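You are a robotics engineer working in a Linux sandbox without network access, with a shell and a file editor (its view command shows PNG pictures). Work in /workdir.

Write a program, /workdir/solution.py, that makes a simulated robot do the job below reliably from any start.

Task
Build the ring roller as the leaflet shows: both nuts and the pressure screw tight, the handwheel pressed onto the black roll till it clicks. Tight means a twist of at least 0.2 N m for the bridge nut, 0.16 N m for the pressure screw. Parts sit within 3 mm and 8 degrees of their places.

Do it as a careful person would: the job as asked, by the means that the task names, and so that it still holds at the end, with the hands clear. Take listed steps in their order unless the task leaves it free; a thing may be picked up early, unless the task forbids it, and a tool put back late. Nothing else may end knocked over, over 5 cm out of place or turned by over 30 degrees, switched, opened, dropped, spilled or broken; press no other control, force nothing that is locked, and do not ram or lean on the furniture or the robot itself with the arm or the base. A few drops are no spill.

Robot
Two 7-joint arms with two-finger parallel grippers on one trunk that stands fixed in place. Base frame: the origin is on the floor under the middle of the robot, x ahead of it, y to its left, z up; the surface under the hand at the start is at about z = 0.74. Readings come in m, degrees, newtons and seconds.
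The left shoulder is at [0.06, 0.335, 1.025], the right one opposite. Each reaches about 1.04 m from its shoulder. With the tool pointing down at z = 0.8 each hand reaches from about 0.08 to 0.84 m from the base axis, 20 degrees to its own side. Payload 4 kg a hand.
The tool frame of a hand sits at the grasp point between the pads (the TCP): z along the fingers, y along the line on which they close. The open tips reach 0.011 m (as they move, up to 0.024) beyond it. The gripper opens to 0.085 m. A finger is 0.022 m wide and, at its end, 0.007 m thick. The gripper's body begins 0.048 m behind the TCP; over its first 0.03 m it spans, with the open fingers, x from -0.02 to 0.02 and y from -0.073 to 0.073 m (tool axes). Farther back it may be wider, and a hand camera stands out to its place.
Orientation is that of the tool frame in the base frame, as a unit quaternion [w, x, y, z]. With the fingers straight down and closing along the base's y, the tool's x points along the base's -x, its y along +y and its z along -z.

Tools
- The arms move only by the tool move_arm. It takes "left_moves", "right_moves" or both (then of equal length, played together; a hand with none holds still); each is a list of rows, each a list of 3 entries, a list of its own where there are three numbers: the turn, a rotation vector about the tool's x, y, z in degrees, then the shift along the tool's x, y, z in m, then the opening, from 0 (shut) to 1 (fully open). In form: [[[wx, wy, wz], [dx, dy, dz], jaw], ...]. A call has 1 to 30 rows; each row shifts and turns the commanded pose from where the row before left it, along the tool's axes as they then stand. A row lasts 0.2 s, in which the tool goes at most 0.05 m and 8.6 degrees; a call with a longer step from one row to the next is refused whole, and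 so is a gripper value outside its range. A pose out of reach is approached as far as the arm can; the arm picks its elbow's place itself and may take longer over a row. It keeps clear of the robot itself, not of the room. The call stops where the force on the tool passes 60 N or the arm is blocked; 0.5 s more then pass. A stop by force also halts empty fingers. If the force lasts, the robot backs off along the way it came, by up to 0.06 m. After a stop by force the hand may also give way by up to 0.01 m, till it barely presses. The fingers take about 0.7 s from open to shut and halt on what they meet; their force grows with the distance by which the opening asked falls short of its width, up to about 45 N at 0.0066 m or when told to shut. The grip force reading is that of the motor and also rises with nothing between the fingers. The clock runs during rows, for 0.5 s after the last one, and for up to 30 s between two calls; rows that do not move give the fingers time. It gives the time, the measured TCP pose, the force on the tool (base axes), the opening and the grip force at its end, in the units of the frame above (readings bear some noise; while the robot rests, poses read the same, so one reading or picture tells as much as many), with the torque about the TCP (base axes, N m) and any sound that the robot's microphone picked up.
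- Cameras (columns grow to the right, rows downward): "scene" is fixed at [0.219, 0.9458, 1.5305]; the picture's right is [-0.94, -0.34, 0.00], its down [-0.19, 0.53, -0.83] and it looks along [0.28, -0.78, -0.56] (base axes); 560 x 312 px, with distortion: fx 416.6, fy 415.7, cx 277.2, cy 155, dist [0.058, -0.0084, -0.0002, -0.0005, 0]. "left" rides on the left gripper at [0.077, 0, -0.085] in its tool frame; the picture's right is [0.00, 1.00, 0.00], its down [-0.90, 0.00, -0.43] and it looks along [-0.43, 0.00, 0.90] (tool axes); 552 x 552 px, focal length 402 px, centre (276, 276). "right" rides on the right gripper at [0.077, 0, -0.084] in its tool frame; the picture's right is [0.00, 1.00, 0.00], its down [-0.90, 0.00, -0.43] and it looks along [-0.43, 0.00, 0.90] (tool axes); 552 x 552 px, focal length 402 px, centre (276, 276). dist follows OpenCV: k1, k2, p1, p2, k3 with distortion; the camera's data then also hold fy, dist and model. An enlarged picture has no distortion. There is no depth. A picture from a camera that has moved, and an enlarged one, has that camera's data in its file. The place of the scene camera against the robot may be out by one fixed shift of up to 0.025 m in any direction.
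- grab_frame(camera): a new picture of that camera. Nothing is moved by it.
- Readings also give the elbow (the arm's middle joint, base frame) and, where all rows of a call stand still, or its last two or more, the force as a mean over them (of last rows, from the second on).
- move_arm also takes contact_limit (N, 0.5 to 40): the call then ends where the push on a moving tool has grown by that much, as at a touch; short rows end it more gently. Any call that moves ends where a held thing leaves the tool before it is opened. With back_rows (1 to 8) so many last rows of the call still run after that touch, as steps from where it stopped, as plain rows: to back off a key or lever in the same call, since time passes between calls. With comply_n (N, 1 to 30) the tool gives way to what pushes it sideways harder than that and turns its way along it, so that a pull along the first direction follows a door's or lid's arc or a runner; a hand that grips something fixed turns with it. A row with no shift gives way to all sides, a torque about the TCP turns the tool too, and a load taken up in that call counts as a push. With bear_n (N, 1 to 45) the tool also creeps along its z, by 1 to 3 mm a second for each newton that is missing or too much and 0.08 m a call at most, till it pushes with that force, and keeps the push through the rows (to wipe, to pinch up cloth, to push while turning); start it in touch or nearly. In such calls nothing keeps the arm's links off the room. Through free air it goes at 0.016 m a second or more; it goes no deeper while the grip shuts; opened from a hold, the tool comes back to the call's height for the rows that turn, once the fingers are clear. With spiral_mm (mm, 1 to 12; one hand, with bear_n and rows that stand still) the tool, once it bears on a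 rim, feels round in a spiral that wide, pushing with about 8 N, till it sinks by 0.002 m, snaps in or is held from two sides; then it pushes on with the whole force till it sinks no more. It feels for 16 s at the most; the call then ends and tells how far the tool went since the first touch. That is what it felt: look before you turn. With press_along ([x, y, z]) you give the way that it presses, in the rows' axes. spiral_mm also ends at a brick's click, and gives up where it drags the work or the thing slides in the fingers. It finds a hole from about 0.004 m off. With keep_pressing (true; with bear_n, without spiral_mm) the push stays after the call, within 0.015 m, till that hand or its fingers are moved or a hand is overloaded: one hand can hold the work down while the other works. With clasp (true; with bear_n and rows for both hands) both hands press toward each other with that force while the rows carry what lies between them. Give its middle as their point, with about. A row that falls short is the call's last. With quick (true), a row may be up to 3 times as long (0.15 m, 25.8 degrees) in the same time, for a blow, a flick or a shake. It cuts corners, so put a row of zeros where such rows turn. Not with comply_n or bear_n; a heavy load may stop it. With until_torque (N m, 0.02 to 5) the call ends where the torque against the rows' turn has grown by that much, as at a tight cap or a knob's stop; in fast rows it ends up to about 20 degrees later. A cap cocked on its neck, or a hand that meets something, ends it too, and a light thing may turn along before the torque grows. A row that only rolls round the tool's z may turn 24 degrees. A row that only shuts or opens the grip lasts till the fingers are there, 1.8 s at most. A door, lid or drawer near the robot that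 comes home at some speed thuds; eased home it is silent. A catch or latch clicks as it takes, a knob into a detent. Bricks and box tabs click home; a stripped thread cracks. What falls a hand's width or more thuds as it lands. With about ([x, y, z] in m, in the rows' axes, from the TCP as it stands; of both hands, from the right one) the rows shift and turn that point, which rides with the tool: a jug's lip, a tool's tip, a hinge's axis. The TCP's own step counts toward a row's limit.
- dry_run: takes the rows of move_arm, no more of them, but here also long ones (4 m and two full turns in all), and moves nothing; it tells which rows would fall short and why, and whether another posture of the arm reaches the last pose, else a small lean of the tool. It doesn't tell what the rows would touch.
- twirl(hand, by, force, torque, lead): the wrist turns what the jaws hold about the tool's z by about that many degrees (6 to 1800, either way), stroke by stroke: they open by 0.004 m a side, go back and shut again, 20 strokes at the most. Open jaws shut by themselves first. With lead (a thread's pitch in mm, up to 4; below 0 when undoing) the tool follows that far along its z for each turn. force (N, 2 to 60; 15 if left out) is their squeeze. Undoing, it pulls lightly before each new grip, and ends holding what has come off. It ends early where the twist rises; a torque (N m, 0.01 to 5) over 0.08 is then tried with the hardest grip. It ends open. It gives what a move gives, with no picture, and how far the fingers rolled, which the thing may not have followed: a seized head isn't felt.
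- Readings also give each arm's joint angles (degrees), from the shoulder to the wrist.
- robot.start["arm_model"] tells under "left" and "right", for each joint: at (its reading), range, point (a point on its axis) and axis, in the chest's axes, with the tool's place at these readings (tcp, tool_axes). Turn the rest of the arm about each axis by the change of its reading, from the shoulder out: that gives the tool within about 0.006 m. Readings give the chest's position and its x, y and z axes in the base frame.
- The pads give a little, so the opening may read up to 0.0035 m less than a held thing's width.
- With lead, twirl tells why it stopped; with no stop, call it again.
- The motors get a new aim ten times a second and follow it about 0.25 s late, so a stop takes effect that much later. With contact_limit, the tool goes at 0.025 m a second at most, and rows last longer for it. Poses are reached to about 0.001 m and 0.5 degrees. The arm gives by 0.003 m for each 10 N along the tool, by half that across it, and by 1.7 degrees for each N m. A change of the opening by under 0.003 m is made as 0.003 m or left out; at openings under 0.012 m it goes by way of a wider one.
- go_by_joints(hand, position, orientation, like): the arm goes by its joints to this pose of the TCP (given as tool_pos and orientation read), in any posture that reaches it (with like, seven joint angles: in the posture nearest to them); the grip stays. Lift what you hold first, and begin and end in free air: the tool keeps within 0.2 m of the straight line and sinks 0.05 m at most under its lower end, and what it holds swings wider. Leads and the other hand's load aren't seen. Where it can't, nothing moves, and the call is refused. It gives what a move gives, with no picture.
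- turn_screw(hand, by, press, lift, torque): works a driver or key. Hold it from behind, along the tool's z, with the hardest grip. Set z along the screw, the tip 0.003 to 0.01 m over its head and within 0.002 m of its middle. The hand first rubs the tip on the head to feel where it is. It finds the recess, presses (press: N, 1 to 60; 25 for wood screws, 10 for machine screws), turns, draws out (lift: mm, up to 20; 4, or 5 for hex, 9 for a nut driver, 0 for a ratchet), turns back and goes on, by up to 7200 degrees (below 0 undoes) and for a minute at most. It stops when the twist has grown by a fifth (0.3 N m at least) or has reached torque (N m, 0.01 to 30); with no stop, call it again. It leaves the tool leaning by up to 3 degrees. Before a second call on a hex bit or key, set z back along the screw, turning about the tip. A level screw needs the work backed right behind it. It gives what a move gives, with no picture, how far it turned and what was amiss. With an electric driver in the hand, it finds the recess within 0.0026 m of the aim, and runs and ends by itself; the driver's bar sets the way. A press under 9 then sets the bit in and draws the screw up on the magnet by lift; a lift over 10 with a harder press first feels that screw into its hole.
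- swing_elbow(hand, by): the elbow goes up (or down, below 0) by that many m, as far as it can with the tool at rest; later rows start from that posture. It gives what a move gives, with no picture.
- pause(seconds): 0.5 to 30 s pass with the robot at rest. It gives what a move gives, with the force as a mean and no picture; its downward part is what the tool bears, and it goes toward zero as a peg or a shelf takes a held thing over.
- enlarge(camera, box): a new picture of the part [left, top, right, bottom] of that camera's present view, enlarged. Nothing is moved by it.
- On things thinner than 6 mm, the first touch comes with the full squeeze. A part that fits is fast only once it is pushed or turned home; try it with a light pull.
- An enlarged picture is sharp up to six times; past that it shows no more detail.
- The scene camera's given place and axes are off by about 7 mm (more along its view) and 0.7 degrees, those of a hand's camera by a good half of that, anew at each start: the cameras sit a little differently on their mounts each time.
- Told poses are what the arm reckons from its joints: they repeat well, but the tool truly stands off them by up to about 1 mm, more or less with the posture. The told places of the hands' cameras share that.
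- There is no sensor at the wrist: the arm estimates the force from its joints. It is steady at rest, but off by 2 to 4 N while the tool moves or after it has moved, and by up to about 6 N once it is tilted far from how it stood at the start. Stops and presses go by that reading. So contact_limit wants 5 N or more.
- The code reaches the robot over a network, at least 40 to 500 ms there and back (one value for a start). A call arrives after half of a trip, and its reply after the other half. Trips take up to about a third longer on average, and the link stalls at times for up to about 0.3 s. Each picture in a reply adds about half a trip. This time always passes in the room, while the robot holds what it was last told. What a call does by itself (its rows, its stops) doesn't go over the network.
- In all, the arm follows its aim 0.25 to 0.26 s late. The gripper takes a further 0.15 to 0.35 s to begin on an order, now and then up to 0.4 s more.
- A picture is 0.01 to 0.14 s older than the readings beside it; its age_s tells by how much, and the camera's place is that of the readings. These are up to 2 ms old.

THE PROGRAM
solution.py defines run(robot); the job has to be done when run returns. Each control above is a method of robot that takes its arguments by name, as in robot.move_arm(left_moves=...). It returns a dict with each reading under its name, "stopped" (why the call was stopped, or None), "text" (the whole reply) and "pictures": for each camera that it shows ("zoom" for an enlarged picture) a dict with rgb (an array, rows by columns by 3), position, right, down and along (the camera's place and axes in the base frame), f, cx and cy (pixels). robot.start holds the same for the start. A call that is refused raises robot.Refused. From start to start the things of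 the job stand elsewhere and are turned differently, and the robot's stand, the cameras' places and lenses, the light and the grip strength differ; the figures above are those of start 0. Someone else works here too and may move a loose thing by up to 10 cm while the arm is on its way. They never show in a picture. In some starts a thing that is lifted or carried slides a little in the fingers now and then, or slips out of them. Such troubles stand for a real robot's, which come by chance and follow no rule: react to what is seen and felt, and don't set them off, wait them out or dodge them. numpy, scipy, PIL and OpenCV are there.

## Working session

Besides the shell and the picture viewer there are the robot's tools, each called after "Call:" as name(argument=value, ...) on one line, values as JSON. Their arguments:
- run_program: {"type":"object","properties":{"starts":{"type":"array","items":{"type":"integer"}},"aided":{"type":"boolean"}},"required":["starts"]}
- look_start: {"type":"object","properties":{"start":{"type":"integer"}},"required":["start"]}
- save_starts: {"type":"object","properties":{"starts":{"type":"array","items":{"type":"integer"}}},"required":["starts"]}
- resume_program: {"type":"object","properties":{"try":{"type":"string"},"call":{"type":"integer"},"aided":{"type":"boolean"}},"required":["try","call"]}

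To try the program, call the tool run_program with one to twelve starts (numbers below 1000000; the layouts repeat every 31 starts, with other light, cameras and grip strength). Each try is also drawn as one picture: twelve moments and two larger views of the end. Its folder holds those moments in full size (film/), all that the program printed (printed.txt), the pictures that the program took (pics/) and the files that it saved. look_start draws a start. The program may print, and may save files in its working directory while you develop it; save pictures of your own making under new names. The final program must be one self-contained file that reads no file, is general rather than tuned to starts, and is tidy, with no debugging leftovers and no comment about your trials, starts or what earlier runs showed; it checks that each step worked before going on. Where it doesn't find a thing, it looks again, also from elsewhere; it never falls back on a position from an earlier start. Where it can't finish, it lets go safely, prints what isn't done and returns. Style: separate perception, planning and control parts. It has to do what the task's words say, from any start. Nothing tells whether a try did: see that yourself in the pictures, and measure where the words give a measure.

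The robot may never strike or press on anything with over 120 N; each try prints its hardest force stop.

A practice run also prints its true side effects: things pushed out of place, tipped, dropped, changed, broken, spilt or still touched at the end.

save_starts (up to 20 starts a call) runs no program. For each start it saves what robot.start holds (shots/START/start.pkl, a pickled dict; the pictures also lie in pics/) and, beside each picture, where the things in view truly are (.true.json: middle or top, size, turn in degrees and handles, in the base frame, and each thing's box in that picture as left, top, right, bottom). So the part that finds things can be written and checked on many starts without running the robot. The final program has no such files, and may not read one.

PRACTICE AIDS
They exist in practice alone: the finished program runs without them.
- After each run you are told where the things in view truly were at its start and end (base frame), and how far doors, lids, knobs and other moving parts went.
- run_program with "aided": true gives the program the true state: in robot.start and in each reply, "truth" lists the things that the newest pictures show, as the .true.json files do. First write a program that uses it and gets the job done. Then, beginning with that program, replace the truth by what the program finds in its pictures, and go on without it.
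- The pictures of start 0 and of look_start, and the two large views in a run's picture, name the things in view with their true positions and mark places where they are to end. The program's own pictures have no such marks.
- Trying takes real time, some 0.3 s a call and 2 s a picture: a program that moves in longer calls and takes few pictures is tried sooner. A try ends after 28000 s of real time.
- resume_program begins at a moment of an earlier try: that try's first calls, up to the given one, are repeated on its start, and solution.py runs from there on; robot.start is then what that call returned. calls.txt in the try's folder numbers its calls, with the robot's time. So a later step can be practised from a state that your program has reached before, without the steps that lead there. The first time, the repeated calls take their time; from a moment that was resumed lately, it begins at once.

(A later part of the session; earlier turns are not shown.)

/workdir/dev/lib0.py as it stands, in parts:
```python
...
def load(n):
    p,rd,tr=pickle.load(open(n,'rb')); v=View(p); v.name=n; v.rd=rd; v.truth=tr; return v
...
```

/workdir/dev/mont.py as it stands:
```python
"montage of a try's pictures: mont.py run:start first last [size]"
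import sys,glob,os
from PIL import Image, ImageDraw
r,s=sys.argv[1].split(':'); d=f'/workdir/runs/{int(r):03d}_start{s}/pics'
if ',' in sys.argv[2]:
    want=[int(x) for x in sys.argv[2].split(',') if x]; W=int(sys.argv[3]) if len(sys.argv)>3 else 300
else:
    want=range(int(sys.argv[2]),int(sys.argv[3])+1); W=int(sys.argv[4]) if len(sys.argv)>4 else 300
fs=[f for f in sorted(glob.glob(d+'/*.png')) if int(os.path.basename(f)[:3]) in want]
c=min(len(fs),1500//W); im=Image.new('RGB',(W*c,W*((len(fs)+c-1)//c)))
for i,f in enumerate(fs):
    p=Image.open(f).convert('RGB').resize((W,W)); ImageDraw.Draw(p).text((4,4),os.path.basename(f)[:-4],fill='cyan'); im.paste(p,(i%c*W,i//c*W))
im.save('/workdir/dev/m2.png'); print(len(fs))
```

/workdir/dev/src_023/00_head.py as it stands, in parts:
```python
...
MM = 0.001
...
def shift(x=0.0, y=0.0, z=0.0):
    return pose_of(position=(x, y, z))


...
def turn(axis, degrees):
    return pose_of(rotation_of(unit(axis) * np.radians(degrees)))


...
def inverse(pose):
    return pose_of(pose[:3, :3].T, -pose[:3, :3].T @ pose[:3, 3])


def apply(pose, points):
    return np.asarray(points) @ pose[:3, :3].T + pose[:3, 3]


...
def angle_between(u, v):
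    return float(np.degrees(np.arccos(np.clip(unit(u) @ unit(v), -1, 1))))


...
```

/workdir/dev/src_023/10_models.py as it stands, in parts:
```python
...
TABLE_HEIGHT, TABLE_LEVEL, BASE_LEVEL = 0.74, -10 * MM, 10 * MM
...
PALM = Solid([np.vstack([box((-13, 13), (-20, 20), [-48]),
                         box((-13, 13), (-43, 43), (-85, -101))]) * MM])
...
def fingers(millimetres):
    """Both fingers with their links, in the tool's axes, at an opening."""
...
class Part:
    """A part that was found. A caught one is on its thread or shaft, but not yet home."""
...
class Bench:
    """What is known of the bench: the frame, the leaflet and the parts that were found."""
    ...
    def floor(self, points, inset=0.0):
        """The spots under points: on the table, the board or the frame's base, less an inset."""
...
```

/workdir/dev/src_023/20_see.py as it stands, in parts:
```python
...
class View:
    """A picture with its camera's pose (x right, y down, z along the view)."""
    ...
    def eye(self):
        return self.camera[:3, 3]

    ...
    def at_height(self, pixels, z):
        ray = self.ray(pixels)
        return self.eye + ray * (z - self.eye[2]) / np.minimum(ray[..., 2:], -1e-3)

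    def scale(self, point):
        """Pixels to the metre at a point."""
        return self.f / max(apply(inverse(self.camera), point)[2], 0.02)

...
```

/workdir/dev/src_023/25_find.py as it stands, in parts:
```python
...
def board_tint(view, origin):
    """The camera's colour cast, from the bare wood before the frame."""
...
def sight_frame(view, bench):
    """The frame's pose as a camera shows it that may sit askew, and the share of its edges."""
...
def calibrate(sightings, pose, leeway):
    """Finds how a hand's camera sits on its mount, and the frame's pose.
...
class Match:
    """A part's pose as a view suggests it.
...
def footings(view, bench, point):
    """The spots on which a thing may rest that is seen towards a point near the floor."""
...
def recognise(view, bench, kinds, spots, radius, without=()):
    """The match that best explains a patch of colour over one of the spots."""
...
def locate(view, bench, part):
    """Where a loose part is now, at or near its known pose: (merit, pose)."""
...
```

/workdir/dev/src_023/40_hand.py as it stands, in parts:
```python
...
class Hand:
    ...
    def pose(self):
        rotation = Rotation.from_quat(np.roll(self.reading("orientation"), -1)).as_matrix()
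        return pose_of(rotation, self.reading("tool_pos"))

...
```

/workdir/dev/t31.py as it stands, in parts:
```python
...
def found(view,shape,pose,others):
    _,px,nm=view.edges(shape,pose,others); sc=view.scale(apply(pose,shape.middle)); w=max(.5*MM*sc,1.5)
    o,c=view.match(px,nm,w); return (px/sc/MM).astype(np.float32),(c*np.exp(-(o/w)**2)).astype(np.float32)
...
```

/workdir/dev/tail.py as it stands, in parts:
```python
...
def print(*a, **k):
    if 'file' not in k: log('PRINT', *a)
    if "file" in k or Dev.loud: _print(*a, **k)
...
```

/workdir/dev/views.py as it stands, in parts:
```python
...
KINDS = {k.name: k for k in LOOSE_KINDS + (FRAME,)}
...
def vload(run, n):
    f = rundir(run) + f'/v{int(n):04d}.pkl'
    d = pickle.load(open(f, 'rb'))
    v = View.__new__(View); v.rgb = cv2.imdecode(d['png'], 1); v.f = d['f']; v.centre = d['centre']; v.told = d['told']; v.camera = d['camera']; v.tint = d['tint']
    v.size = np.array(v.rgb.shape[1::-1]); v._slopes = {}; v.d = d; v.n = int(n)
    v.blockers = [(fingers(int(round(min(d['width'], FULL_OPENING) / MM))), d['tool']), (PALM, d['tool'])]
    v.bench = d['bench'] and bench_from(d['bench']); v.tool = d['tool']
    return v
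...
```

View /workdir/dev/m2.png

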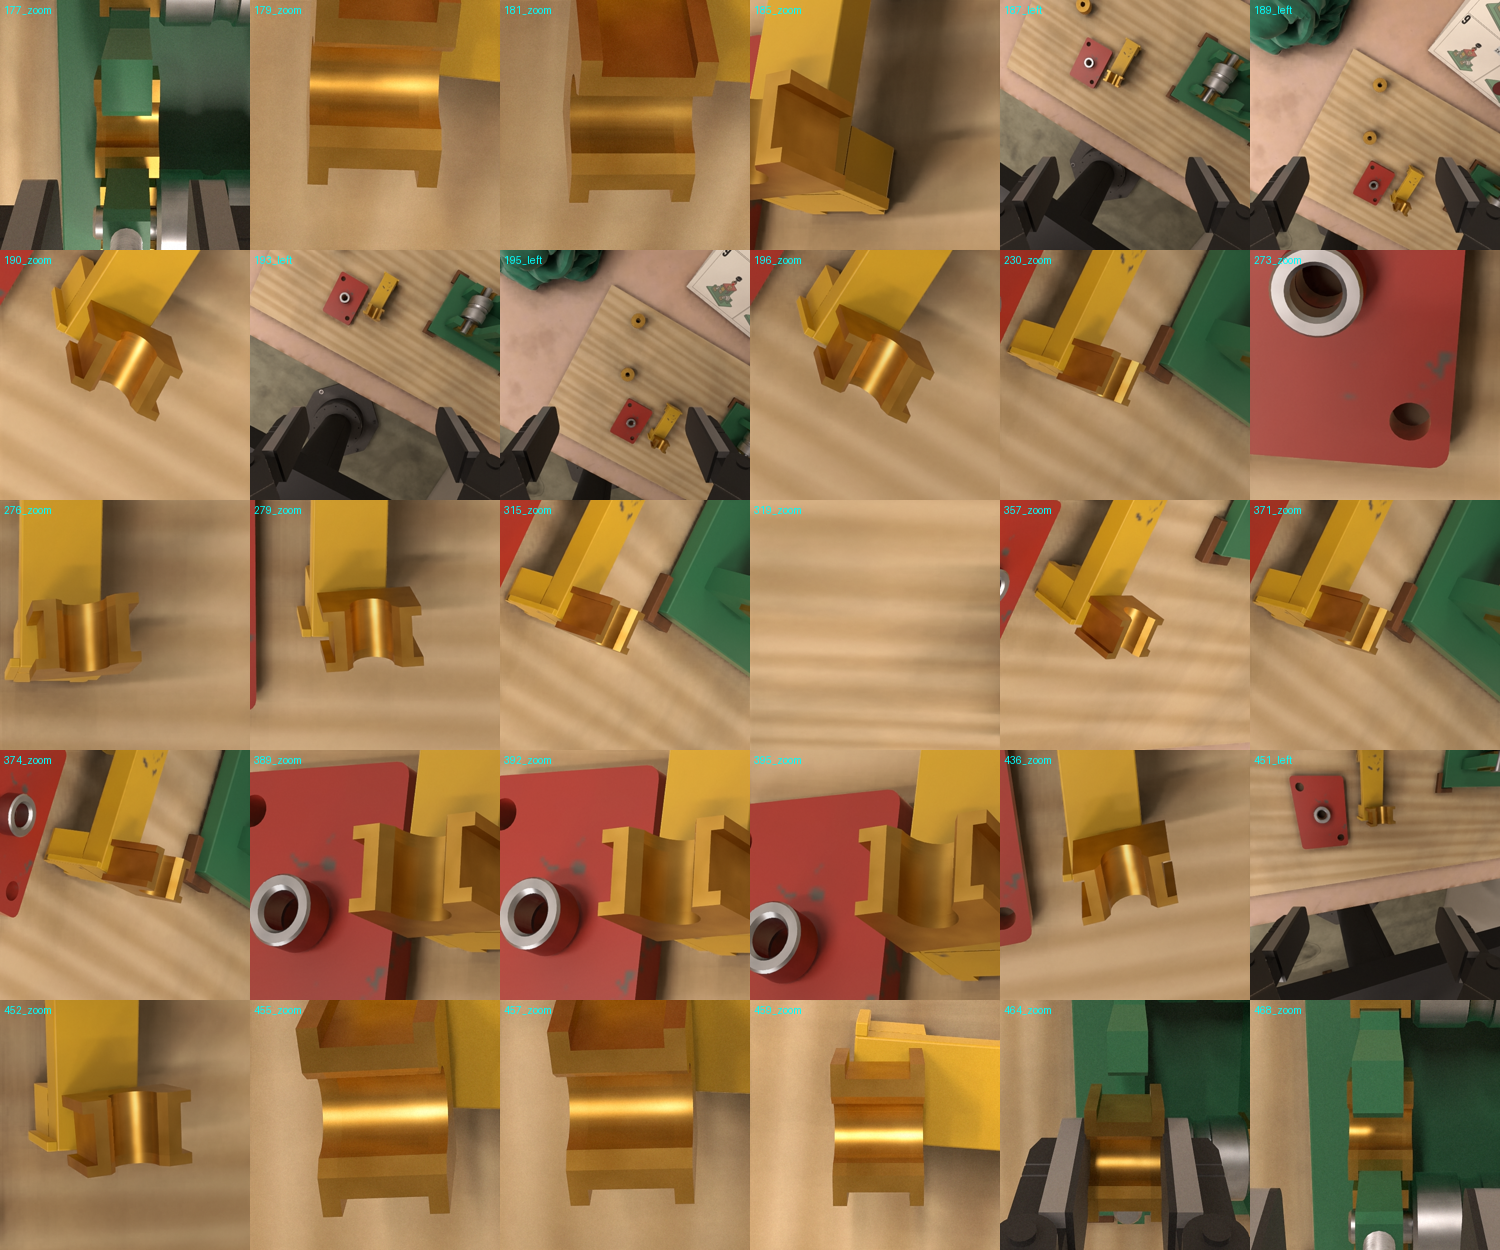

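```bash
cd /workdir && cat dev/src/25_find.py
```

```text
def tones(view):
    """For each pixel how much redder than green and greener than blue it is, and how light."""
    logs = np.log(cv2.GaussianBlur(view.rgb.astype(np.float32), (0, 0), 1.0) + 8)
    return (logs[..., 0] - logs[..., 1] - view.tint[0], logs[..., 1] - logs[..., 2] - view.tint[1],
            logs.mean(2))


def colour_mask(view, colour):
    red, yellow, light = tones(view)
    if colour == "green":
        return (red < -0.25) & (yellow > 0.2 - 0.2 * (red + 0.6) * (red < -0.6))
    if colour == "yellow":
        return (yellow > 0.5) & (red > -0.1) & (red < 0.9 * yellow)
    if colour == "red":
        return (red > 0.36) & (yellow < 0.12 + 0.3 * red)
    return (red + yellow < 0.18 + 0.1 * (light < 4.2)) & (red > -0.2)


def board_tint(view, origin):
    """The camera's colour cast, from the bare wood before the frame."""
    spots = np.array(list(itertools.product(np.arange(-0.2, 0.2, 0.005),
                                            np.arange(-0.18, 0.12, 0.005), [0])))
    pixels = view.project(apply(origin, spots))
    columns, rows = pixels[view.shows(pixels)].astype(int).T
    red, yellow, light = (tone[rows, columns] for tone in tones(view))
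    wood = (red > 0) & (red < 0.3) & (yellow > 0.15) & (yellow < 0.45) & (light > 4.5)
    if wood.sum() < 100:
        return view.tint
    return view.tint + np.median([red[wood], yellow[wood]], axis=1) - (0.14, 0.27)


def blobs(view, mask, level, least_area):
    """The patches of a mask as (middle pixel, radius in pixels), the largest first."""
    joined = cv2.morphologyEx(mask.astype(np.uint8), cv2.MORPH_OPEN, np.ones((2, 2)))
    joined = cv2.morphologyEx(joined, cv2.MORPH_CLOSE, np.ones((5, 5)))
    _, _, stats, _ = cv2.connectedComponentsWithStats(joined)
    found = []
    for left, top, width, height, area in sorted(stats[1:].tolist(), key=lambda row: -row[4]):
        middle = np.array([left + width / 2, top + height / 2])
        if area > max(least_area * view.scale(view.at_height(middle, level)) ** 2, 30):
            found.append((middle, np.hypot(width, height) / 2))
    return found


def match_outlines(view, likeness, solid, poses, roam):
    """Slides the solid from each pose, level and by up to roam pixels, to where its silhouette
    best covers what looks like it (likeness, 0 to 1). Gives (contrast, pose), best first."""
    middle = apply(poses[0], solid.middle)
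    step = max(1, int(solid.radius * view.scale(middle) / 22))
    size = view.size // step
    small = np.nan_to_num(likeness[:size[1] * step, :size[0] * step], nan=0.3)
    small = cv2.resize(small.astype(np.float32), size, interpolation=cv2.INTER_AREA)
    half, roam = int(1.3 * solid.radius * view.scale(middle) / step) + 5, int(roam / step) + 2
    results = []
    for pose in poses:
        middle = apply(pose, solid.middle)
        pixel = view.project(middle)
        corner = np.round(pixel / step).astype(int) - half
        inside = view.silhouette(solid, pose, step, corner, (2 * half, 2 * half))
        ring = (cv2.dilate(inside.astype(np.uint8), np.ones((7, 7))) > 0) & ~inside
        kernel = (inside / max(inside.sum(), 1) - ring / max(ring.sum(), 1)).astype(np.float32)
        area = cv2.warpAffine(small, np.c_[np.eye(2), roam - corner], (2 * (half + roam),) * 2,
                              borderValue=0.3)
        _, contrast, _, best = cv2.minMaxLoc(cv2.matchTemplate(area, kernel, cv2.TM_CCORR))
        there = view.at_height(pixel + (np.array(best) - roam) * step, middle[2])
        results.append((contrast, moved(pose, there - middle)))
    return sorted(results, key=lambda result: -result[0])


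def find_frame(view, level):
    """The frame's rough pose in a view, its y away from the robot, and how well it matches."""
    green = colour_mask(view, "green")
    likeness = np.where(view.covered(), 0.3, green)
    best = 0.0, None
    for middle, _ in blobs(view, green, level, (50 * MM) ** 2)[:4]:
        pose = shift(*view.at_height(middle, level + 0.03)[:2], level)
        for yaws, roam in ((range(0, 180, 12), 0.06), (range(-12, 13, 3), 0.02),
                           ((-2, 0, 2), 0.01)):
            contrast, pose = match_outlines(view, likeness, FRAME.shape,
                                            [pose @ turn(Z, yaw) for yaw in yaws],
                                            roam * view.scale(pose[:3, 3]))[0]
        if contrast > best[0]:
            best = contrast, pose @ turn(Z, 180 * (pose[:2, 1] @ pose[:2, 3] < 0))
    return best


def sight_frame(view, bench):
    """The frame's pose as a camera shows it that may sit askew, and the share of its edges."""
    contrast, rough = find_frame(view, bench.origin[2, 3])
    others = [(part.kind.shape, part.pose) for part in bench.parts]
    guesses = [bench.origin] + [rough] * (contrast > LIKELY)
    return max((fit_pose(FRAME.shape, guess, [view], WIDE_SEARCH, others, give=(3, 0.012))
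                for guess in guesses), key=lambda fit: fit[1])


def calibrate(sightings, pose, leeway):
    """Finds how a hand's camera sits on its mount, and the frame's pose.

    sightings are (view, frame as seen), with the hand turned differently for each. The frame
    is taken to stand level on the board, and within about the leeway of the pose.
    """
    outlines = [view.edges(FRAME.shape, seen) for view, seen in sightings]
    looseness = np.r_[[0.01] * 3, [0.007] * 3, 0.003, 0.003, 3 * leeway, leeway, leeway, 0.6 * MM,
                      np.tile([0.003] * 3 + [0.0012] * 3, len(sightings))]

    def misses(values):
        mount, motion, *slacks = (small_motion(six) for six in values.reshape(-1, 6))
        found = [values / looseness]
        for slack, (view, _), (points, pixels, normals) in zip(slacks, sightings, outlines):
            local = apply(inverse(view.told @ mount @ slack) @ pose @ motion, points)
            offsets = np.sum((view.pixels(local) - pixels) * normals, 1)
            found.append(offsets / view.scale(pose[:3, 3]) / MM)
        return np.concatenate(found)

    values = least_squares(misses, np.zeros(len(looseness)), x_scale=MM, max_nfev=12).x
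    found = pose @ small_motion(values[6:12])
    return small_motion(values[:6]), righted(found, found[:3, 2], found[:3, 3])


def find_leaflet(view, bench):
    """The pose of the leaflet behind the frame, by its white margin against the table, and
    the share of its edges that were found."""
    frame = [(FRAME.shape, bench.origin)]
    red = np.where(view.covered(frame), np.nan, np.clip(tones(view)[0], 0.04, 0.16))
    rim = np.array([(x, 0, 0) for x in np.linspace(-0.2, 0.2, 30)]
                   + [(x, 0, z) for x in (-0.2, 0.2) for z in np.linspace(0, 0.12, 10)])
    outward = np.array([-Z] * 30 + [-X] * 10 + [X] * 10)
    rim = rim + 0.0125 * outward * (1, 0, 0)
    inner, outer = (apply(turn(X, -30), rim + by * outward) for by in (-0.007, 0.009))
    shifts = box(np.arange(-0.12, 0.12, 0.005), np.arange(0.12, 0.32, 0.005), [TABLE_LEVEL])
    best = -np.inf, None
    for yaw in range(-20, 21, 2):
        tone = []
        for points in (inner, outer):
            placed = apply(turn(Z, yaw), points) + shifts[:, None]
            pixels = view.project(apply(bench.origin, placed))
            columns, rows = np.clip(pixels, 0, view.size - 1).astype(int).transpose(2, 0, 1)
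            tone.append(np.where(view.shows(pixels), red[rows, columns], np.nan))
        contrast = np.nansum(tone[1] - tone[0], 1)
        if contrast.max() > best[0]:
            best = contrast.max(), bench.origin @ shift(*shifts[contrast.argmax()]) @ turn(Z, yaw)
    return fit_pose(CARD, best[1], [view], WIDE_SEARCH[2:-2], frame,
                    give=((0.1, 0.1, 3), (0.01, 0.01, 0.2 * MM)))


def lowest(shape, pose):
    return float(apply(pose, shape.corners)[:, 2].min())


def rested(shape, rotation, spot):
    """The pose of a shape so turned whose middle lies over a spot on a surface."""
    pose = moved(rotation, spot - apply(rotation, shape.middle))
    return moved(pose, Z * (spot[2] - lowest(shape, pose)))


def headings(kind, rests, step):
    """The rests, turned about the vertical in steps for as far as that makes a difference."""
    for rest in rests:
        span = 360 if abs(rest[2, 2]) < 0.999 else 1 if kind.turned else 180
        for yaw in range(0, span, step):
            yield turn(Z, yaw) @ rest


def attitudes(kind, any_way):
    """The rotations in which a part is looked for: its rests, or all round."""
    if not any_way:
        return headings(kind, kind.rests, 12)
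    return headings(kind, [turn(Y, tilt) @ turn(Z, spin) for tilt in range(20, 180, 23)
                           for spin in range(0, 1 if kind.turned else 180, 30)], 20)


def mean_of(likeness, mask):
    """The mean likeness of those pixels of a mask of which it is known."""
    known = likeness[mask & ~np.isnan(likeness)]
    return float(known.sum() / max(len(known), 0.2 * mask.sum(), 1))


def shade_merit(view, kind, pose):
    """How well the shade of a grey part's body, against that of its shaft, suits its kind."""
    free, light, body = ~view.covered(), view.rgb.mean(2) + 8, view.silhouette(kind.body, pose)
    areas = light[view.silhouette(kind.shape, pose) & free & ~body], light[body & free]
    if min(map(len, areas)) < 30:
        return 0.75
    shaft, body = (np.percentile(area, 75) for area in areas)
    return 1.0 if (shaft > 1.45 * body) == kind.black else 0.4


@dataclasses.dataclass
class Match:
    """A part's pose as a view suggests it.

    The merit, from 0 to 1, tells how well the part's edges and colour are borne out. The weight,
    by which rivals are ranked, also grows with how much of the picture the part explains: turned
    over, a part may fit its outline just as well, but not the edges inside it.
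    """
    kind: Kind = None
    pose: np.ndarray = None
    merit: float = 0.0
    weight: float = 0.0


def judge(view, likeness, kind, pose, others, reaches):
    """Fits a part from a first guess."""
    pose, score = fit_pose(kind.shape, pose, [view], reaches, others, give=(25, 0.012))
    inside = view.silhouette(kind.shape, pose)
    width = 2 * int(2 * MM * view.scale(pose[:3, 3])) + 3
    ring = (cv2.dilate(inside.astype(np.uint8), np.ones((width, width))) > 0) & ~inside
    coloured = max(mean_of(likeness, inside) - 0.6 * mean_of(likeness, ring), 0)
    if kind.colour == "grey":
        coloured = min(coloured / GREY_SHARE, 1) * shade_merit(view, kind, pose)
    in_picture = view.shows(view.project(apply(pose, kind.shape.corners))).mean()
    merit = score * coloured * min(in_picture / 0.7, 1)
    return Match(kind, pose, merit, merit * np.sqrt(traced_length(kind.shape, pose, view, others)))


def clearance(kind, pose, others):
    """How near a part comes to the other bodies; below zero if it reaches into one."""
    points = apply(pose, skin(kind.shape, 7 * MM))
    return min(solid.gap(apply(inverse(place), points)).min() for solid, place in others)


def levelled(view, bench, kind, pose, others):
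    """The pose fitted anew as the nearest of the part's rests, unless the view belies that.
    It has to do so clearly if there is nothing for the part to lean on."""
    up = max((variant[:3, :3] @ rest[2, :3] for rest in kind.rests
              for variant in alike(kind, pose, 180)), key=lambda up: up[2])
    if angle_between(up, Z) > 16:
        return pose
    level, score = fit_pose(kind.shape, righted(pose, up, apply(pose, kind.shape.middle)), [view],
                            NEAR_SEARCH[-6:], others, give=((0.1, 0.1, 5), 5 * MM))
    propped = (np.ptp(bench.floor(apply(pose, kind.shape.corners))[:, 2]) > 4 * MM
               or clearance(kind, pose, others) < 4 * MM)
    loss = edge_score(kind.shape, pose, [view], others) - score
    return level if loss < (0.05 if propped else 0.15) else pose


def settled(view, bench, kind, pose, others):
    """The levelled pose, moved along the line of sight onto the floor, unless the part lies
    higher, on something else."""
    pose = levelled(view, bench, kind, pose, others)
    middle, corners = apply(pose, kind.shape.middle), apply(pose, kind.shape.corners)
    gap = (corners - bench.floor(corners, inset=4 * MM))[:, 2].min()
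    if gap > 3.5 * MM:
        return pose
    return moved(pose, view.at_height(view.project(middle), middle[2] - gap) - middle)


def likeness_to(view, colour, bench, without=()):
    """How much each pixel looks like a part of that colour that is not yet known, or like one
    of those left out. It is not a number where the fingers or glare leave that open."""
    known = view.covered(bench.coloured([colour], without), 1)
    for part in without:
        known &= ~view.silhouette(part.kind.shape, part.pose)
    mask, (red, _, light) = colour_mask(view, colour), tones(view)
    glare = ~mask & (light > 5.2) & (red < 0.07)
    return np.where(view.covered() | glare, np.nan, np.where(known, 0.3 * mask, mask))


def footings(view, bench, point):
    """The spots on which a thing may rest that is seen towards a point near the floor."""
    floor, spots = bench.floor(point), []
    for height in np.array([10, 28, 48, 70, 95, 120]) * MM:
        spot = view.at_height(view.project(point), bench.origin[2, 3] + height + 0.012) - 0.012 * Z
        if (np.abs(apply(inverse(bench.origin), spot)[:2]) < BASE_SPAN[1]).all():
            spots.append(spot)
    return [floor] + [spot for spot in spots if spot[2] > floor[2] + 3 * MM]


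def behind_frame(view, bench, height):
    """The mask of where the frame hides what lies at a height."""
    pixels = np.dstack(np.meshgrid(*(np.arange(1, count, 3) for count in view.size)))
    back = inverse(bench.origin)
    hidden = view.silhouette(FRAME.shape, bench.origin)[1::3, 1::3]
    if hidden.any():
        hidden[hidden] = FRAME.shape.hides(apply(back, view.at_height(pixels[hidden], height)),
                                           apply(back, view.eye))
    return cv2.resize(hidden.astype(np.uint8), view.size) > 0


def recognise(view, bench, kinds, spots, radius, without=()):
    """The match that best explains a patch of colour over one of the spots."""
    shown, others = likeness_to(view, kinds[0].colour, bench, without), bench.bodies(without)
    best = Match()
    for any_way, spot in itertools.product((False, True), spots):
        likeness = np.maximum(shown, UNSEEN * behind_frame(view, bench, spot[2] + 0.014))
        guesses, roam = [], (0.6 * radius + 0.008) * view.scale(spot)
        for kind in kinds:
            poses = [rested(kind.shape, rotation, spot) for rotation in attitudes(kind, any_way)]
            outlines = match_outlines(view, likeness, kind.shape, poses, roam)
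            guesses += [(contrast, kind, pose) for contrast, pose in outlines[:16]]
        guesses.sort(key=lambda guess: -guess[0])
        matches = [judge(view, likeness, kind, pose, others, NEAR_SEARCH[:4])
                   for contrast, kind, pose in guesses[:20]
                   if contrast > max(0.25, guesses[0][0] - 0.2)]
        matches.sort(key=lambda match: -match.weight)
        finalists = [(match.kind, match.pose) for match in matches[:3]]
        for kind, pose in finalists + [(kind, pose @ kind.turned_over) for kind, pose in finalists]:
            match = judge(view, likeness, kind, pose, others, NEAR_SEARCH[2:])
            if clearance(kind, match.pose, [(FRAME.shape, bench.origin)]) < -5 * MM:
                match.merit, match.weight = 0.7 * match.merit, 0.7 * match.weight
            if match.weight > best.weight * (1 + 0.03 * any_way):
                best, match.pose = match, settled(view, bench, kind, match.pose, others)
        if best.merit > CERTAIN:
            break
    return best


def in_free_view(view, points, room=0.025):
    """Which points the view shows with some room to its border and the fingers."""
    free = np.pad(~view.covered(), 1).astype(np.uint8)
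    room_px = cv2.distanceTransform(free, cv2.DIST_L2, 3)[1:-1, 1:-1]
    pixels = view.project(points)
    columns, rows = np.clip(pixels, 0, view.size - 1).astype(int).T
    ranges = np.linalg.norm(points - view.eye, axis=1)
    return view.shows(pixels) & (room_px[rows, columns] > room * view.f / ranges) & (ranges < 0.65)


def strange_patches(view, bench, colours=COLOURS):
    """The patches on the bench that no known thing explains: (colour, point, radius)."""
    ground, level = view.ground(bench.origin), bench.origin[2, 3] + 0.012
    free = ((ground > WORK_SPAN[0] + 0.008) & (ground < WORK_SPAN[1])).all(2)
    margin = int(2 * MM * view.scale(view.at_height(view.size / 2, level))) + 1
    patches = []
    for colour in colours:
        known = bench.coloured(COLOURS if colour == "grey" else [colour])
        known.append((LEAFLET, bench.leaflet))
        mask = colour_mask(view, colour) & free & ~view.covered(known, margin)
        least_size = 20 * MM if colour == "grey" else 11 * MM
        for middle, radius in blobs(view, mask, level, least_size ** 2):
            point = view.at_height(middle, level)
            patches.append((colour, point, radius / view.scale(point)))
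    return patches


def is_gone(view, bench, part):
    """Whether the view shows a part's place, with no such part in it."""
    if not in_free_view(view, part.middle[None])[0]:
        return False
    inside = view.silhouette(part.kind.shape, part.pose)
    shown = inside & ~view.covered(bench.bodies([part]), 0)
    likeness = np.nan_to_num(likeness_to(view, part.kind.colour, bench, [part]), nan=0.5)
    return shown.sum() > 0.6 * inside.sum() and likeness[shown].mean() < 0.3


def surroundings(part, margin):
    """Points round a part, for a picture that shows it with a margin."""
    corners = apply(part.pose, part.kind.shape.corners)
    return corners + margin * unit(corners - corners.mean(0))


def nearest_alike(kind, pose, like):
    """Of the poses in which a part is just as in this one, the one nearest to another."""
    return min(alike(kind, pose, 1), key=lambda variant: angle_apart(variant, like))


def locate(view, bench, part):
    """Where a loose part is now, at or near its known pose: (merit, pose)."""
    likeness, others = likeness_to(view, part.kind.colour, bench, [part]), bench.bodies([part])
    likeness = np.maximum(likeness, UNSEEN * behind_frame(view, bench, part.middle[2]))
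    known = judge(view, likeness, part.kind, part.pose, others, NEAR_SEARCH)
    spot = np.r_[part.middle[:2], lowest(part.kind.shape, part.pose)]
    rival = Match() if part.caught else recognise(view, bench, [part.kind], [spot], 0.02, [part])
    if rival.weight > known.weight * (1.1 if known.merit > CERTAIN else 1.05):
        return rival.merit, nearest_alike(part.kind, rival.pose, part.pose)
    return known.merit, settled(view, bench, part.kind, known.pose, others)


def locate_in_hand(view, part, tool):
    """The pose of a held part, which may have slid or swung between the pads: (score, pose)."""
    shape, pads = part.kind.shape, tool @ shift(z=0.015)
    pose, score = fit_pose(shape, part.pose, [view], NEAR_SEARCH[1:], give=(2, 1.2 * MM))
    slides = [pads @ at(x, 0, z) @ turn(Y, angle) @ inverse(pads) @ part.pose
              for x in range(-9, 10, 3) for z in range(-6, 13, 3) for angle in range(-24, 25, 6)]
    slides.sort(key=lambda slide: -edge_score(shape, slide, [view], reach=1.5 * MM))
    fits = [fit_pose(shape, slide, [view], NEAR_SEARCH[1:], give=(2, 1.2 * MM))
            for slide in slides[:6]]

    def doubt(slid):
        travel = np.linalg.norm(apply(slid, shape.middle) - apply(pose, shape.middle))
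        return min(0.04 + 0.018 * travel / MM + 0.007 * angle_apart(slid, pose), 0.25)

    slid, slid_score = max(fits, key=lambda fit: fit[1] - doubt(fit[0]))
    return (slid_score, slid) if slid_score - doubt(slid) > score else (score, pose)


def locate_host(view, bench, seat):
    """The pose of the thing that a seat belongs to, as a close view shows it; the pose that is
    known already if the view shows too little of it."""
    others = [(part.kind.shape, part.pose) for part in bench.parts if part.kind is not seat.host]
    pose, score = max((fit_pose(seat.host.shape, bench.host(seat), [view], reaches, others,
                                give=(0.5, reaches[1]))
                       for reaches in (NEAR_SEARCH, np.r_[WIDE_SEARCH[2:4], NEAR_SEARCH])),
                      key=lambda fit: fit[1])
    return pose if score > LIKELY else bench.host(seat)


def locate_seated(view, bench, part, seat, seated):
    """How far short of its seat a part stands: (merit, distance)."""
    shape, others, way = part.kind.shape, bench.bodies([part]), bench.origin[:3, :3] @ seat.way
    guesses = [moved(seated, -short * way) for short in np.arange(0, seat.depth + 0.004, 1.5 * MM)]
    guesses += [seated @ shift(z=play) for play in (-MM, MM) if part.kind in (IDLER, DRIVE)]
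    fits = [fit_pose(shape, guess, [view], NEAR_SEARCH[-4:], others, give=(0.7, 0.4 * MM))
            for guess in guesses]
    pose, score = max(fits, key=lambda fit: fit[1] - 0.05 * (distance(fit[0], seated) > 2 * MM))
    mask, (_, pixels, _) = view.silhouette(shape, pose), view.edges(shape, pose, others)
    shown = np.zeros(mask.shape, np.uint8)
    shown[tuple(pixels.astype(int).T[::-1])] = 1
    width = 2 * int(1.5 * MM * view.scale(pose[:3, 3])) + 1
    mask &= cv2.dilate(shown, np.ones((width, width))) > 0
    likeness = likeness_to(view, part.kind.colour, bench, [Part(part.kind, pose), part])
    return score * min(mean_of(likeness, mask) / 0.55, 1), float((seated - pose)[:3, 3] @ way)
```

```bash
cd /workdir && python3 dev/mont.py 24:159 66,70,78,80,81,85 370
```

```text
6
```

View /workdir/dev/m2.png

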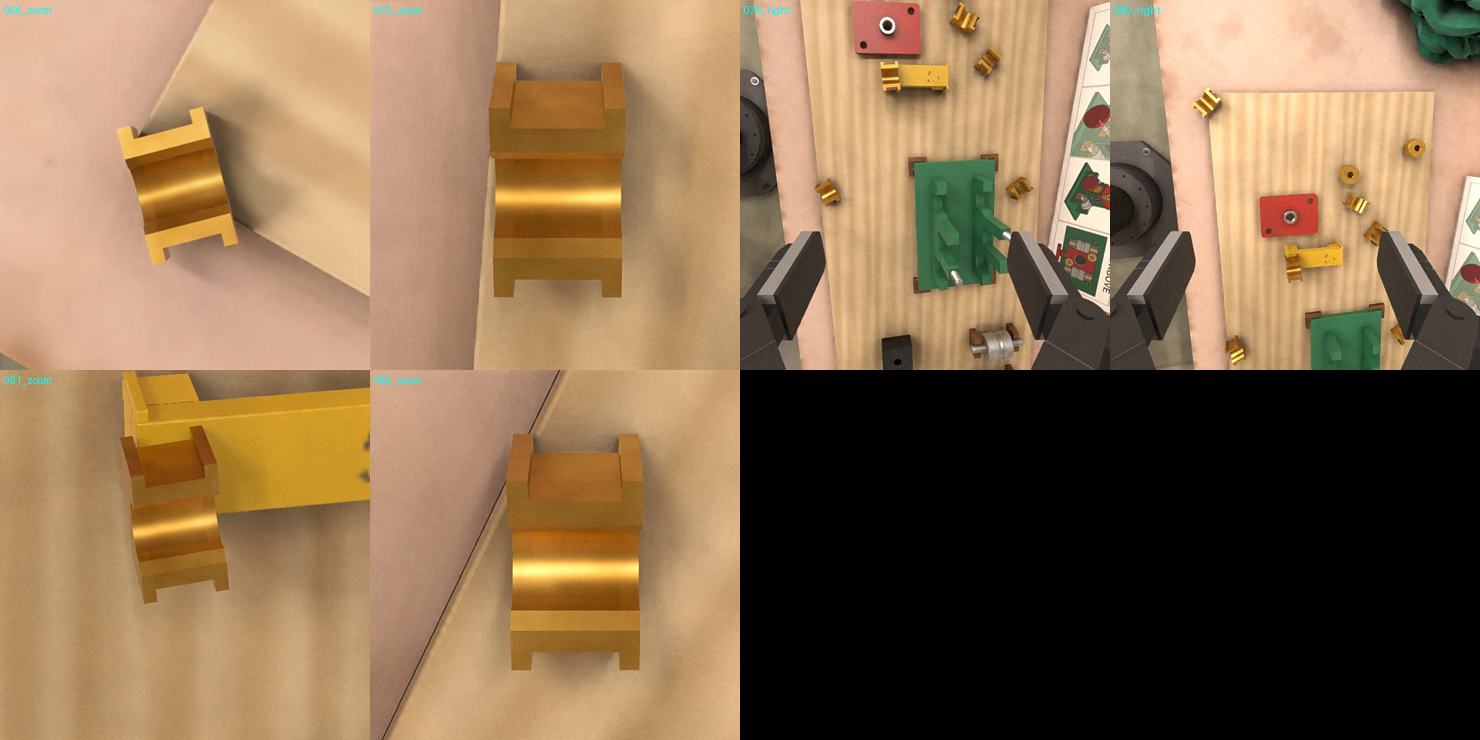

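```bash
cd /workdir && sed -n '/^class Part/,$p' dev/src/10_models.py; sed -n '1,45p' dev/src/20_see.py; cat runs/024_start159/pics/081_zoom.json; echo; cat dev/main_res.py; head -30 dev/t35.py; head -12 dev/t36.py; cat dev/lib.py | head -40
```

```text
class Part:
    """A part that was found. A caught one is on its thread or shaft, but not yet home."""
    kind: Kind
    pose: np.ndarray
    seat: Seat = None
    caught: bool = False

    @property
    def middle(self):
        return apply(self.pose, self.kind.shape.middle)


class Bench:
    """What is known of the bench: the frame, the leaflet and the parts that were found."""

    def __init__(self, origin):
        self.origin = origin
        self.leaflet = origin @ shift(0, 0.1, TABLE_LEVEL)
        self.parts = []

    def host(self, seat):
        """The pose of the thing that the seat belongs to."""
        if seat.host is FRAME:
            return self.origin
        return next((part.pose for part in self.parts if part.kind is seat.host), None)

    def bodies(self, without=()):
        """Everything that stands on the board and the table, as (solid, pose)."""
        return ([(solid, self.origin) for solid in (FRAME.shape, FITTINGS, STAND, CLOTH_CORNER)]
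                + [(LEAFLET, self.leaflet)]
                + [(part.kind.shape, part.pose) for part in self.parts if part not in without])

    def coloured(self, colours, without=()):
        """The known things of those colours, as (solid, pose)."""
        return [(STAND, self.origin)] * ("grey" in colours) + [
            (part.kind.shape, part.pose) for part in self.parts
            if part.kind.colour in colours and part not in without]

    def missing(self):
        """The kinds of the parts that are yet to be found, once for each part."""
        return [kind for kind in LOOSE_KINDS
                for _ in range(kind.count - sum(part.kind is kind for part in self.parts))]

    def loose(self, kind):
        return [part for part in self.parts if part.kind is kind and not part.seat]

    def caught(self, seat):
        """The loose part that stands on a seat's thread or shaft, if there is one."""
        for part in self.loose(seat.kind):
            off = inverse(self.host(seat) @ seat.place) @ part.pose
            part.caught = bool(seat.fastens and off[2, 2] > 0.9 and np.hypot(*off[:2, 3]) < 6 * MM
                               and abs(off[2, 3]) < seat.depth)
        return next((part for part in self.loose(seat.kind) if part.caught), None)

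    def strays(self, kind):
        """The loose parts of a kind that lie on the frame, where they are in the way."""
        return [part for part in self.loose(kind)
                if (np.abs(apply(inverse(self.origin), part.middle)[:2]) < BASE_SPAN[1]).all()]

    def floor(self, points, inset=0.0):
        """The spots under points: on the table, the board or the frame's base, less an inset."""
        local = apply(inverse(self.origin), points)
        local[..., 2] = TABLE_LEVEL
        for (low, high), level in ((BOARD_SPAN, 0), (BASE_SPAN, BASE_LEVEL)):
            inside = ((local[..., :2] > low + inset) & (local[..., :2] < high - inset)).all(-1)
            local[..., 2] = np.where(inside, level, local[..., 2])
        return apply(self.origin, local)


# ======================================================================================
# Perception
# ======================================================================================

WIDE_SEARCH = np.array([12, 9, 6, 4, 3, 2, 1.4, 1, 0.7, 0.5]) * MM
NEAR_SEARCH = np.array([3, 2.2, 1.6, 1.2, 0.9, 0.7, 0.5, 0.4]) * MM
CERTAIN, SURE, FAIR, LIKELY = 0.72, 0.6, 0.45, 0.35
UNSEEN = 0.4  # the likeness to a part that is granted to what the frame hides
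GREY_SHARE = 0.78  # of a steel part's silhouette; the rest of it mirrors the wood


class View:
    """A picture with its camera's pose (x right, y down, z along the view)."""

    def __init__(self, picture):
        self.rgb = np.ascontiguousarray(picture["rgb"])
        self.f, self.centre = picture["f"], np.array([picture["cx"], picture["cy"]]) - 0.5
        axes = np.array([picture["right"], picture["down"], picture["along"]], float).T
        self.told = pose_of(Rotation.from_matrix(axes).as_matrix(), picture["position"])
        self.camera = self.told
        self.size = np.array(self.rgb.shape[1::-1])
        self.blockers = []
        self.tint = np.zeros(2)
        self._slopes = {}

    @property
    def eye(self):
        return self.camera[:3, 3]

    def pixels(self, local):
        return self.f * local[..., :2] / np.maximum(local[..., 2:], 1e-3) + self.centre

    def project(self, points):
        return self.pixels(apply(inverse(self.camera), points))

    def shows(self, pixels, margin=3):
        return ((pixels > margin) & (pixels < self.size - 1 - margin)).all(-1)

    def ray(self, pixels):
        flat = (np.asarray(pixels, float) - self.centre) / self.f
        return np.concatenate([flat, np.ones_like(flat[..., :1])], -1) @ self.camera[:3, :3].T

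    def at_height(self, pixels, z):
{"position": [0.4906, 0.2299, 1.117], "right": [0.9884, -0.0215, 0.1506], "down": [-0.0468, -0.9849, 0.1666], "along": [0.1448, -0.1717, -0.9745], "f": 2414.5, "cx": 276.0, "cy": -528.0, "age_s": 0.095}
CK = '/workdir/runs/012_start0/ck_8.pkl'
UPTO = 11
def screw_home(self, hand, seat, target):
    checkpoint(self, 'nut_on'); log('nut at', local(hand.pose @ hand.grip)); hand.view(surroundings(hand.load, .03))
    raise RuntimeError('stop')
Fitter.screw_home = screw_home
def run(robot):
    robot = Spy(robot)
    try:
        Dev.job = job = restore(robot, CK)
        for k, seat in enumerate(LEAFLET_STEPS[:12]):
            if not any(p.seat is seat for p in job.bench.parts):
                job.fill(seat); checkpoint(job, f'{k}')
    except Exception:
        print(traceback.format_exc()[-300:])
# locate on all stored pre-grip views: where does it now differ from the log? t35.py part nparts
__name__='x'; exec(open('/workdir/dev/views.py').read())
import re
k0,kn=map(int,sys.argv[1:3]); cases=[]
for f in sorted(glob.glob('/workdir/runs/0[12][0-9]_*/log.txt')):
    r,s=re.search(r'(\d+)_start(\d+)',f).groups()
    if int(r)<18: continue
    for l in open(f):
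        m=re.search(r'locate v(\d+) ([\d.]+) ([a-z ]+?) moved \[([^]]*)\] ([\d.]+)d (.*)',l)
        if m: cases.append((f'{r}:{s}',)+m.groups())
ts=[]
for run,n,merit,name,mv,ang,rest in cases[k0::kn]:
    v=vload(run,n); b=v.bench; kind=KINDS[name]
    part=min(b.loose(kind),key=lambda p:np.linalg.norm(v.project(p.middle)-v.size/2)); t=time.time(); me,po=locate(v,b,part); ts.append(time.time()-t)
    d=np.linalg.norm((po-part.pose)[:3,3]*1000-np.array(mv.split(),float)); a=angle_apart(po,part.pose)
    if d>1.5 or abs(a-float(ang))>3: print(run,n,name,merit,f'-> {me:.2f} differs {d:.1f}mm angle {ang}->{a:.1f} tilt {angle_between(po[:3,2],Z):.0f}',re.sub(' +',' ',rest),flush=True)
print(len(ts),np.percentile(ts,[50,90,100]))
# recognise anew on every stored close-up of runs >= 18 that had a truth match: t36.py part nparts
__name__='x'; exec(open('/workdir/dev/views.py').read())
import re
np.set_printoptions(precision=1)
k0,kn=map(int,sys.argv[1:3]); cases=[]
for f in sorted(glob.glob('/workdir/runs/0[12][0-9]_*/log.txt')):
    r,s=re.search(r'(\d+)_start(\d+)',f).groups()
    if int(r)<18: continue
    T=open(f).read(); seen=set(re.findall(r'locate v(\d+)',T))
    for m in re.finditer(r'recognise v(\d+) ([\d.]+) ([a-z ]+?) \[([^]]*)\].*truth ([a-z ]+) d\[([^]]*)\] tilt (\d+)/(\d+)',T):
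        if m[1] not in seen and float(m[2])>.35: cases.append((f'{r}:{s}',)+m.groups())
        seen.add(m[1])
import pickle,sys,time,json,glob
for f in sorted(glob.glob('/workdir/dev/src/*.py')): exec(compile(open(f).read(),f,'exec'))
from PIL import Image
np.set_printoptions(precision=4,suppress=True,linewidth=200)
_s=open('/workdir/dev/lib0.py').read(); exec(_s[_s.index('def load'):])
def rundir(run):
    a = str(run).split(':'); return glob.glob(f'/workdir/runs/{int(a[0]):03d}_start' + (a[1] if a[1:] else '*'))[0]
```

```bash
cd /workdir && sed -n '12,40p' dev/t36.py; cat dev/views.py; sed -n '/^def load/,$p' dev/lib0.py | head -30; nproc; cat > dev/t38.py <<'E'
# the block on the yoke (024_start159): search and pre-grip views
__name__='x'; exec(open('/workdir/dev/views.py').read())
np.set_printoptions(precision=1)
D='/workdir/runs/024_start159/pics/'
def pic(n):
    f=glob.glob(D+f'{n:03d}_*.png')[0]; d=json.load(open(f[:-3]+'json')); d['rgb']=np.array(Image.open(f).convert('RGB')); return View(d)
ref=vload('22:110',99); cam=inverse(ref.blockers[0][1])@ref.told
def prep(n,mount=np.eye(4),tint=np.zeros(2),w=85):
    v=pic(n); v.camera=v.told@mount; v.tint=tint; t=v.told@inverse(cam); v.blockers=[(fingers(w),t),(PALM,t)]; return v
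bench=Bench(shift(0.6305,-0.1395,TABLE_HEIGHT-TABLE_LEVEL)@turn(Z,-89)); cal={}
for side,ns in (('r',(2,6,9,13)),('l',(17,20,22,26))):
    m=np.eye(4); S=[]; tint=board_tint(prep(ns[0]),bench.origin)
    for n in ns:
        v=prep(n,m,tint); seen,sc=sight_frame(v,bench); S.append((v,seen)); m,_=calibrate(S,bench.origin,MM)
    cal[side]=m,tint
def loc(p): return apply(inverse(bench.origin),p)*1000
v=prep(80,*cal['r'])
for kind,xy in ((KINDS['yoke'],(0.575,0.062)),(KINDS['bridge plate'],(0.542,0.121))):
    best=Match()
    for n,s in ((31,'l'),(29,'l'),(38,'l'),(80,'r')):
        m=recognise(prep(n,*cal[s]),bench,[kind],[bench.floor(np.r_[xy,0])],0.02)
        if m.merit>best.merit: best=m
    bench.parts.append(Part(kind,best.pose)); print(kind.name,round(best.merit,2),loc(bench.parts[-1].middle))
B=KINDS['bearing block']; found={}
for n,s in ((81,'r'),(190,'l'),(196,'l'),(230,'l'),(276,'l'),(279,'l'),(315,'l'),(357,'l'),(371,'l'),(374,'l'),(389,'l'),(392,'l'),(395,'l'),(436,'l'),(452,'l')):
    v=prep(n,*cal[s]); point=v.at_height(v.size/2,bench.origin[2,3]+0.012); radius=max(v.size[0]/2/v.scale(point)-0.014,0.01)
    t=time.time(); sp=footings(v,bench,point); m=recognise(v,bench,[B,KINDS['bridge nut'],KINDS['yoke']],sp,radius)
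    if m.kind: print(n,len(sp),m.kind.name,f'{m.merit:.2f}',loc(m.pose[:3,3]),f'tilt {angle_between(m.pose[:3,2],Z):.0f} {time.time()-t:.1f}s'); found[n]=m.pose
    else: print(n,'none')
for first,ns in ((81,(179,181,185)),(452,(455,457,459))):
    part=Part(B,found[first]); bench.parts.append(part)
    for n in ns:
        me,po=locate(prep(n,*cal['l'],50),bench,part); print(' locate',n,f'{me:.2f}',loc(po[:3,3]),f'tilt {angle_between(po[:3,2],Z):.0f}'); part.pose=po
    bench.parts.remove(part)
E
python3 dev/t38.py
```

```text
        seen.add(m[1])
n_old=n_new=0
for run,n,merit,name,p,tname,d,t0,t1 in cases[k0::kn]:
    v=vload(run,n); b=v.bench; col=KINDS[name].colour; mid=v.at_height(v.size/2,b.origin[2,3]+.012)
    P=strange_patches(v,b,[col])
    if not P: continue
    _,point,radius=min(P,key=lambda p:np.linalg.norm(p[1]-mid))
    M=recognise(v,b,[k for k in LOOSE_KINDS if k.colour==col and (k in b.missing() or b.loose(k))],footings(v,b,point),radius)
    ok0=name.split()[-1] in tname and np.linalg.norm(np.array(d.split(),float))<7 and abs(int(t0)-int(t1))<17
    ok=False; txt='none'
    if M.kind:
        T=v.d['truth']; T=[t for t in (T['things'] if isinstance(T,dict) else T) if 'centre' in t]; c=apply(M.pose,M.kind.shape.middle); tr=min(T,key=lambda t:np.linalg.norm(c-t['centre']))
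        e=(c-tr['centre'])*1000; tl=angle_between(M.pose[:3,2],Z); ok=M.kind.name.split()[-1] in tr['name'] and np.linalg.norm(e)<7 and abs(tl-tr.get('tilt',0))<17
        txt=f"{M.kind.name} {M.merit:.2f} {tr['name']} {e} tilt {tl:.0f}/{tr.get('tilt')}"
    n_old+=not ok0; n_new+=not ok
    if not(ok and ok0): print(run,n,'OLD',ok0,name,merit,' '.join(d.split()),t0,t1,'| NEW',ok,txt,flush=True)
print(len(cases[k0::kn]),'bad old',n_old,'new',n_new)
# usage: views.py run n1 n2 ... : overlay of what the program believed
exec(open('/workdir/dev/lib.py').read())
KINDS = {k.name: k for k in LOOSE_KINDS + (FRAME,)}
SEATS = {s.name: s for s in LEAFLET_STEPS}
def bench_from(d):
    b = Bench(d['origin']); b.leaflet = d['leaflet']; b.parts = [Part(KINDS[k], p, s and SEATS.get(s)) for k, p, s in d['parts'] if k in KINDS]; return b
def vload(run, n):
    f = rundir(run) + f'/v{int(n):04d}.pkl'
    d = pickle.load(open(f, 'rb'))
    v = View.__new__(View); v.rgb = cv2.imdecode(d['png'], 1); v.f = d['f']; v.centre = d['centre']; v.told = d['told']; v.camera = d['camera']; v.tint = d['tint']
    v.size = np.array(v.rgb.shape[1::-1]); v._slopes = {}; v.d = d; v.n = int(n)
    v.blockers = [(fingers(int(round(min(d['width'], FULL_OPENING) / MM))), d['tool']), (PALM, d['tool'])]
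    v.bench = d['bench'] and bench_from(d['bench']); v.tool = d['tool']
    return v
def draw(v, bodies, colour=(0,255,255), im=None):
    im = v.rgb.copy() if im is None else im
    for k, (sh, po) in enumerate(bodies):
        if not isinstance(sh, Shape): continue
        if np.linalg.norm(po[:3,3]-v.eye) > .7: continue
        _, px, n = v.edges(sh, po, bodies[:k] + bodies[k+1:])
        for p in px: cv2.circle(im, tuple(np.round(p*8).astype(int)), 7, colour, -1, cv2.LINE_AA, 3)
    return im
if __name__ == '__main__':
    a = sys.argv[1:]; plain = a[0] == 'p'; a = a[plain:]
    ims = []
    for n in a:
        if ':' in n: run = n; continue
        v = vload(run, n)
        im = v.rgb.copy() if plain else draw(v, v.bench.bodies())
        im = np.ascontiguousarray(im[::-1, ::-1]); cv2.putText(im, n, (3, 14), 0, .5, (255, 255, 0), 2); ims.append(im)
    sheet(ims, min(len(ims), 3 if len(ims) < 10 else 4), rot=False)
def load(n):
    p,rd,tr=pickle.load(open(n,'rb')); v=View(p); v.name=n; v.rd=rd; v.truth=tr; return v
def overlay(v,items,up=1):
    im=cv2.resize(v.rgb,None,fx=up,fy=up,interpolation=cv2.INTER_CUBIC)
    for sh,po in items:
        _,px,n=v.edges(sh,po)
        for p in px: cv2.circle(im,tuple(np.round(((p+.5)*up-.5)*8).astype(int)),8,(0,255,255),-1,cv2.LINE_AA,3)
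    return im
def sheet(ims,cols,out='/workdir/dev/m1.png',rot=True):
    H=max(i.shape[0] for i in ims);W=max(i.shape[1] for i in ims)
    o=np.zeros((H*((len(ims)+cols-1)//cols),W*cols,3),np.uint8)
    for k,i in enumerate(ims): o[k//cols*H:k//cols*H+i.shape[0],k%cols*W:k%cols*W+i.shape[1]]=i[::-1,::-1] if rot else i
    Image.fromarray(o).save(out)
import json
def true_frame(s):
    th={}
    for c in ['scene','left','right']:
        for t in json.load(open(f'/workdir/shots/{s%31}/pics/000_{c}.true.json'))['things']: th[(t['name'],tuple(t['centre']))]=t
    st=[t for t in th.values() if t['name'] in('screw stand','handwheel','roller frame')]
    off={'screw stand':(0.194,-0.097),'handwheel':(0.370,-0.089),'roller frame':(0,0)}
    t=sorted(st,key=lambda t:t['name']!='roller frame')[0]
    return shift(*t['centre'][:2],.75)@turn(Z,t['yaw'])@shift(*-np.array(off[t['name']]))
def rectify(pic,F,x=(-.9,.9),y=(-.45,.6),z=-.01,res=.0022,grid=.1):
    v=View(pic) if isinstance(pic,dict) else pic
    xs=np.arange(x[0],x[1],res); ys=np.arange(y[1],y[0],-res)
    g=np.stack(list(np.meshgrid(xs,ys))+[np.full((len(ys),len(xs)),z)],-1)
    lo=apply(inverse(v.camera)@F,g); n=lo[...,:2]/np.maximum(lo[...,2:],.01)
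    if isinstance(pic,dict) and 'dist' in pic:
        r2=np.minimum((n**2).sum(-1,keepdims=True),2); n=n*(1+pic['dist'][0]*r2+pic['dist'][1]*r2*r2)
    im=cv2.remap(v.rgb,(n*v.f+v.centre).astype(np.float32),None,cv2.INTER_LINEAR)
2
yoke 0.53 [-201.4  -52.8   14. ]
bridge plate 0.68 [-260.8  -83.4    7.6]
81 1 bearing block 0.41 [-177.   -71.5   18.7] tilt 93 2.1s
190 1 bearing block 0.35 [-187.7  -93.9   13.7] tilt 10 2.1s
196 1 bearing block 0.33 [-187.6  -92.4   14.3] tilt 11 2.0s
230 1 bearing block 0.34 [-140.2  -67.7    9.5] tilt 90 1.7s
276 1 bearing block 0.22 [-186.3  -90.9   16.4] tilt 89 1.9s
279 1 bearing block 0.22 [-199.1 -100.2   12.1] tilt 29 1.9s
315 1 bearing block 0.36 [-151.9  -79.7    6.4] tilt 25 1.7s
357 1 bearing block 0.35 [-148.5 -104.4    0. ] tilt 0 1.7s
371 1 bearing block 0.29 [-140.6  -63.7    9.5] tilt 90 1.8s
374 1 bearing block 0.36 [-141.6  -71.9    0. ] tilt 0 1.7s
389 1 bearing block 0.22 [-222.   -90.5   17.7] tilt 88 1.8s
392 1 bridge nut 0.22 [-234.1  -88.5   13.2] tilt 90 1.8s
395 1 bridge nut 0.23 [-230.1  -84.9   13.2] tilt 90 1.8s
436 1 bearing block 0.29 [-197.7 -105.5    0. ] tilt 0 2.0s
452 1 bearing block 0.33 [-184.3  -98.1   19.3] tilt 95 1.8s
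 locate 179 0.46 [-177.8  -94.7   17.6] tilt 83
 locate 181 0.50 [-174.8  -93.6   17.6] tilt 84
 locate 185 0.29 [-203.9  -83.4   20.4] tilt 178
 locate 455 0.48 [-183.2 -101.    19. ] tilt 94
 locate 457 0.75 [-198.1  -89.1   25.9] tilt 0
 locate 459 0.74 [-198.5  -89.2   25.6] tilt 0
```

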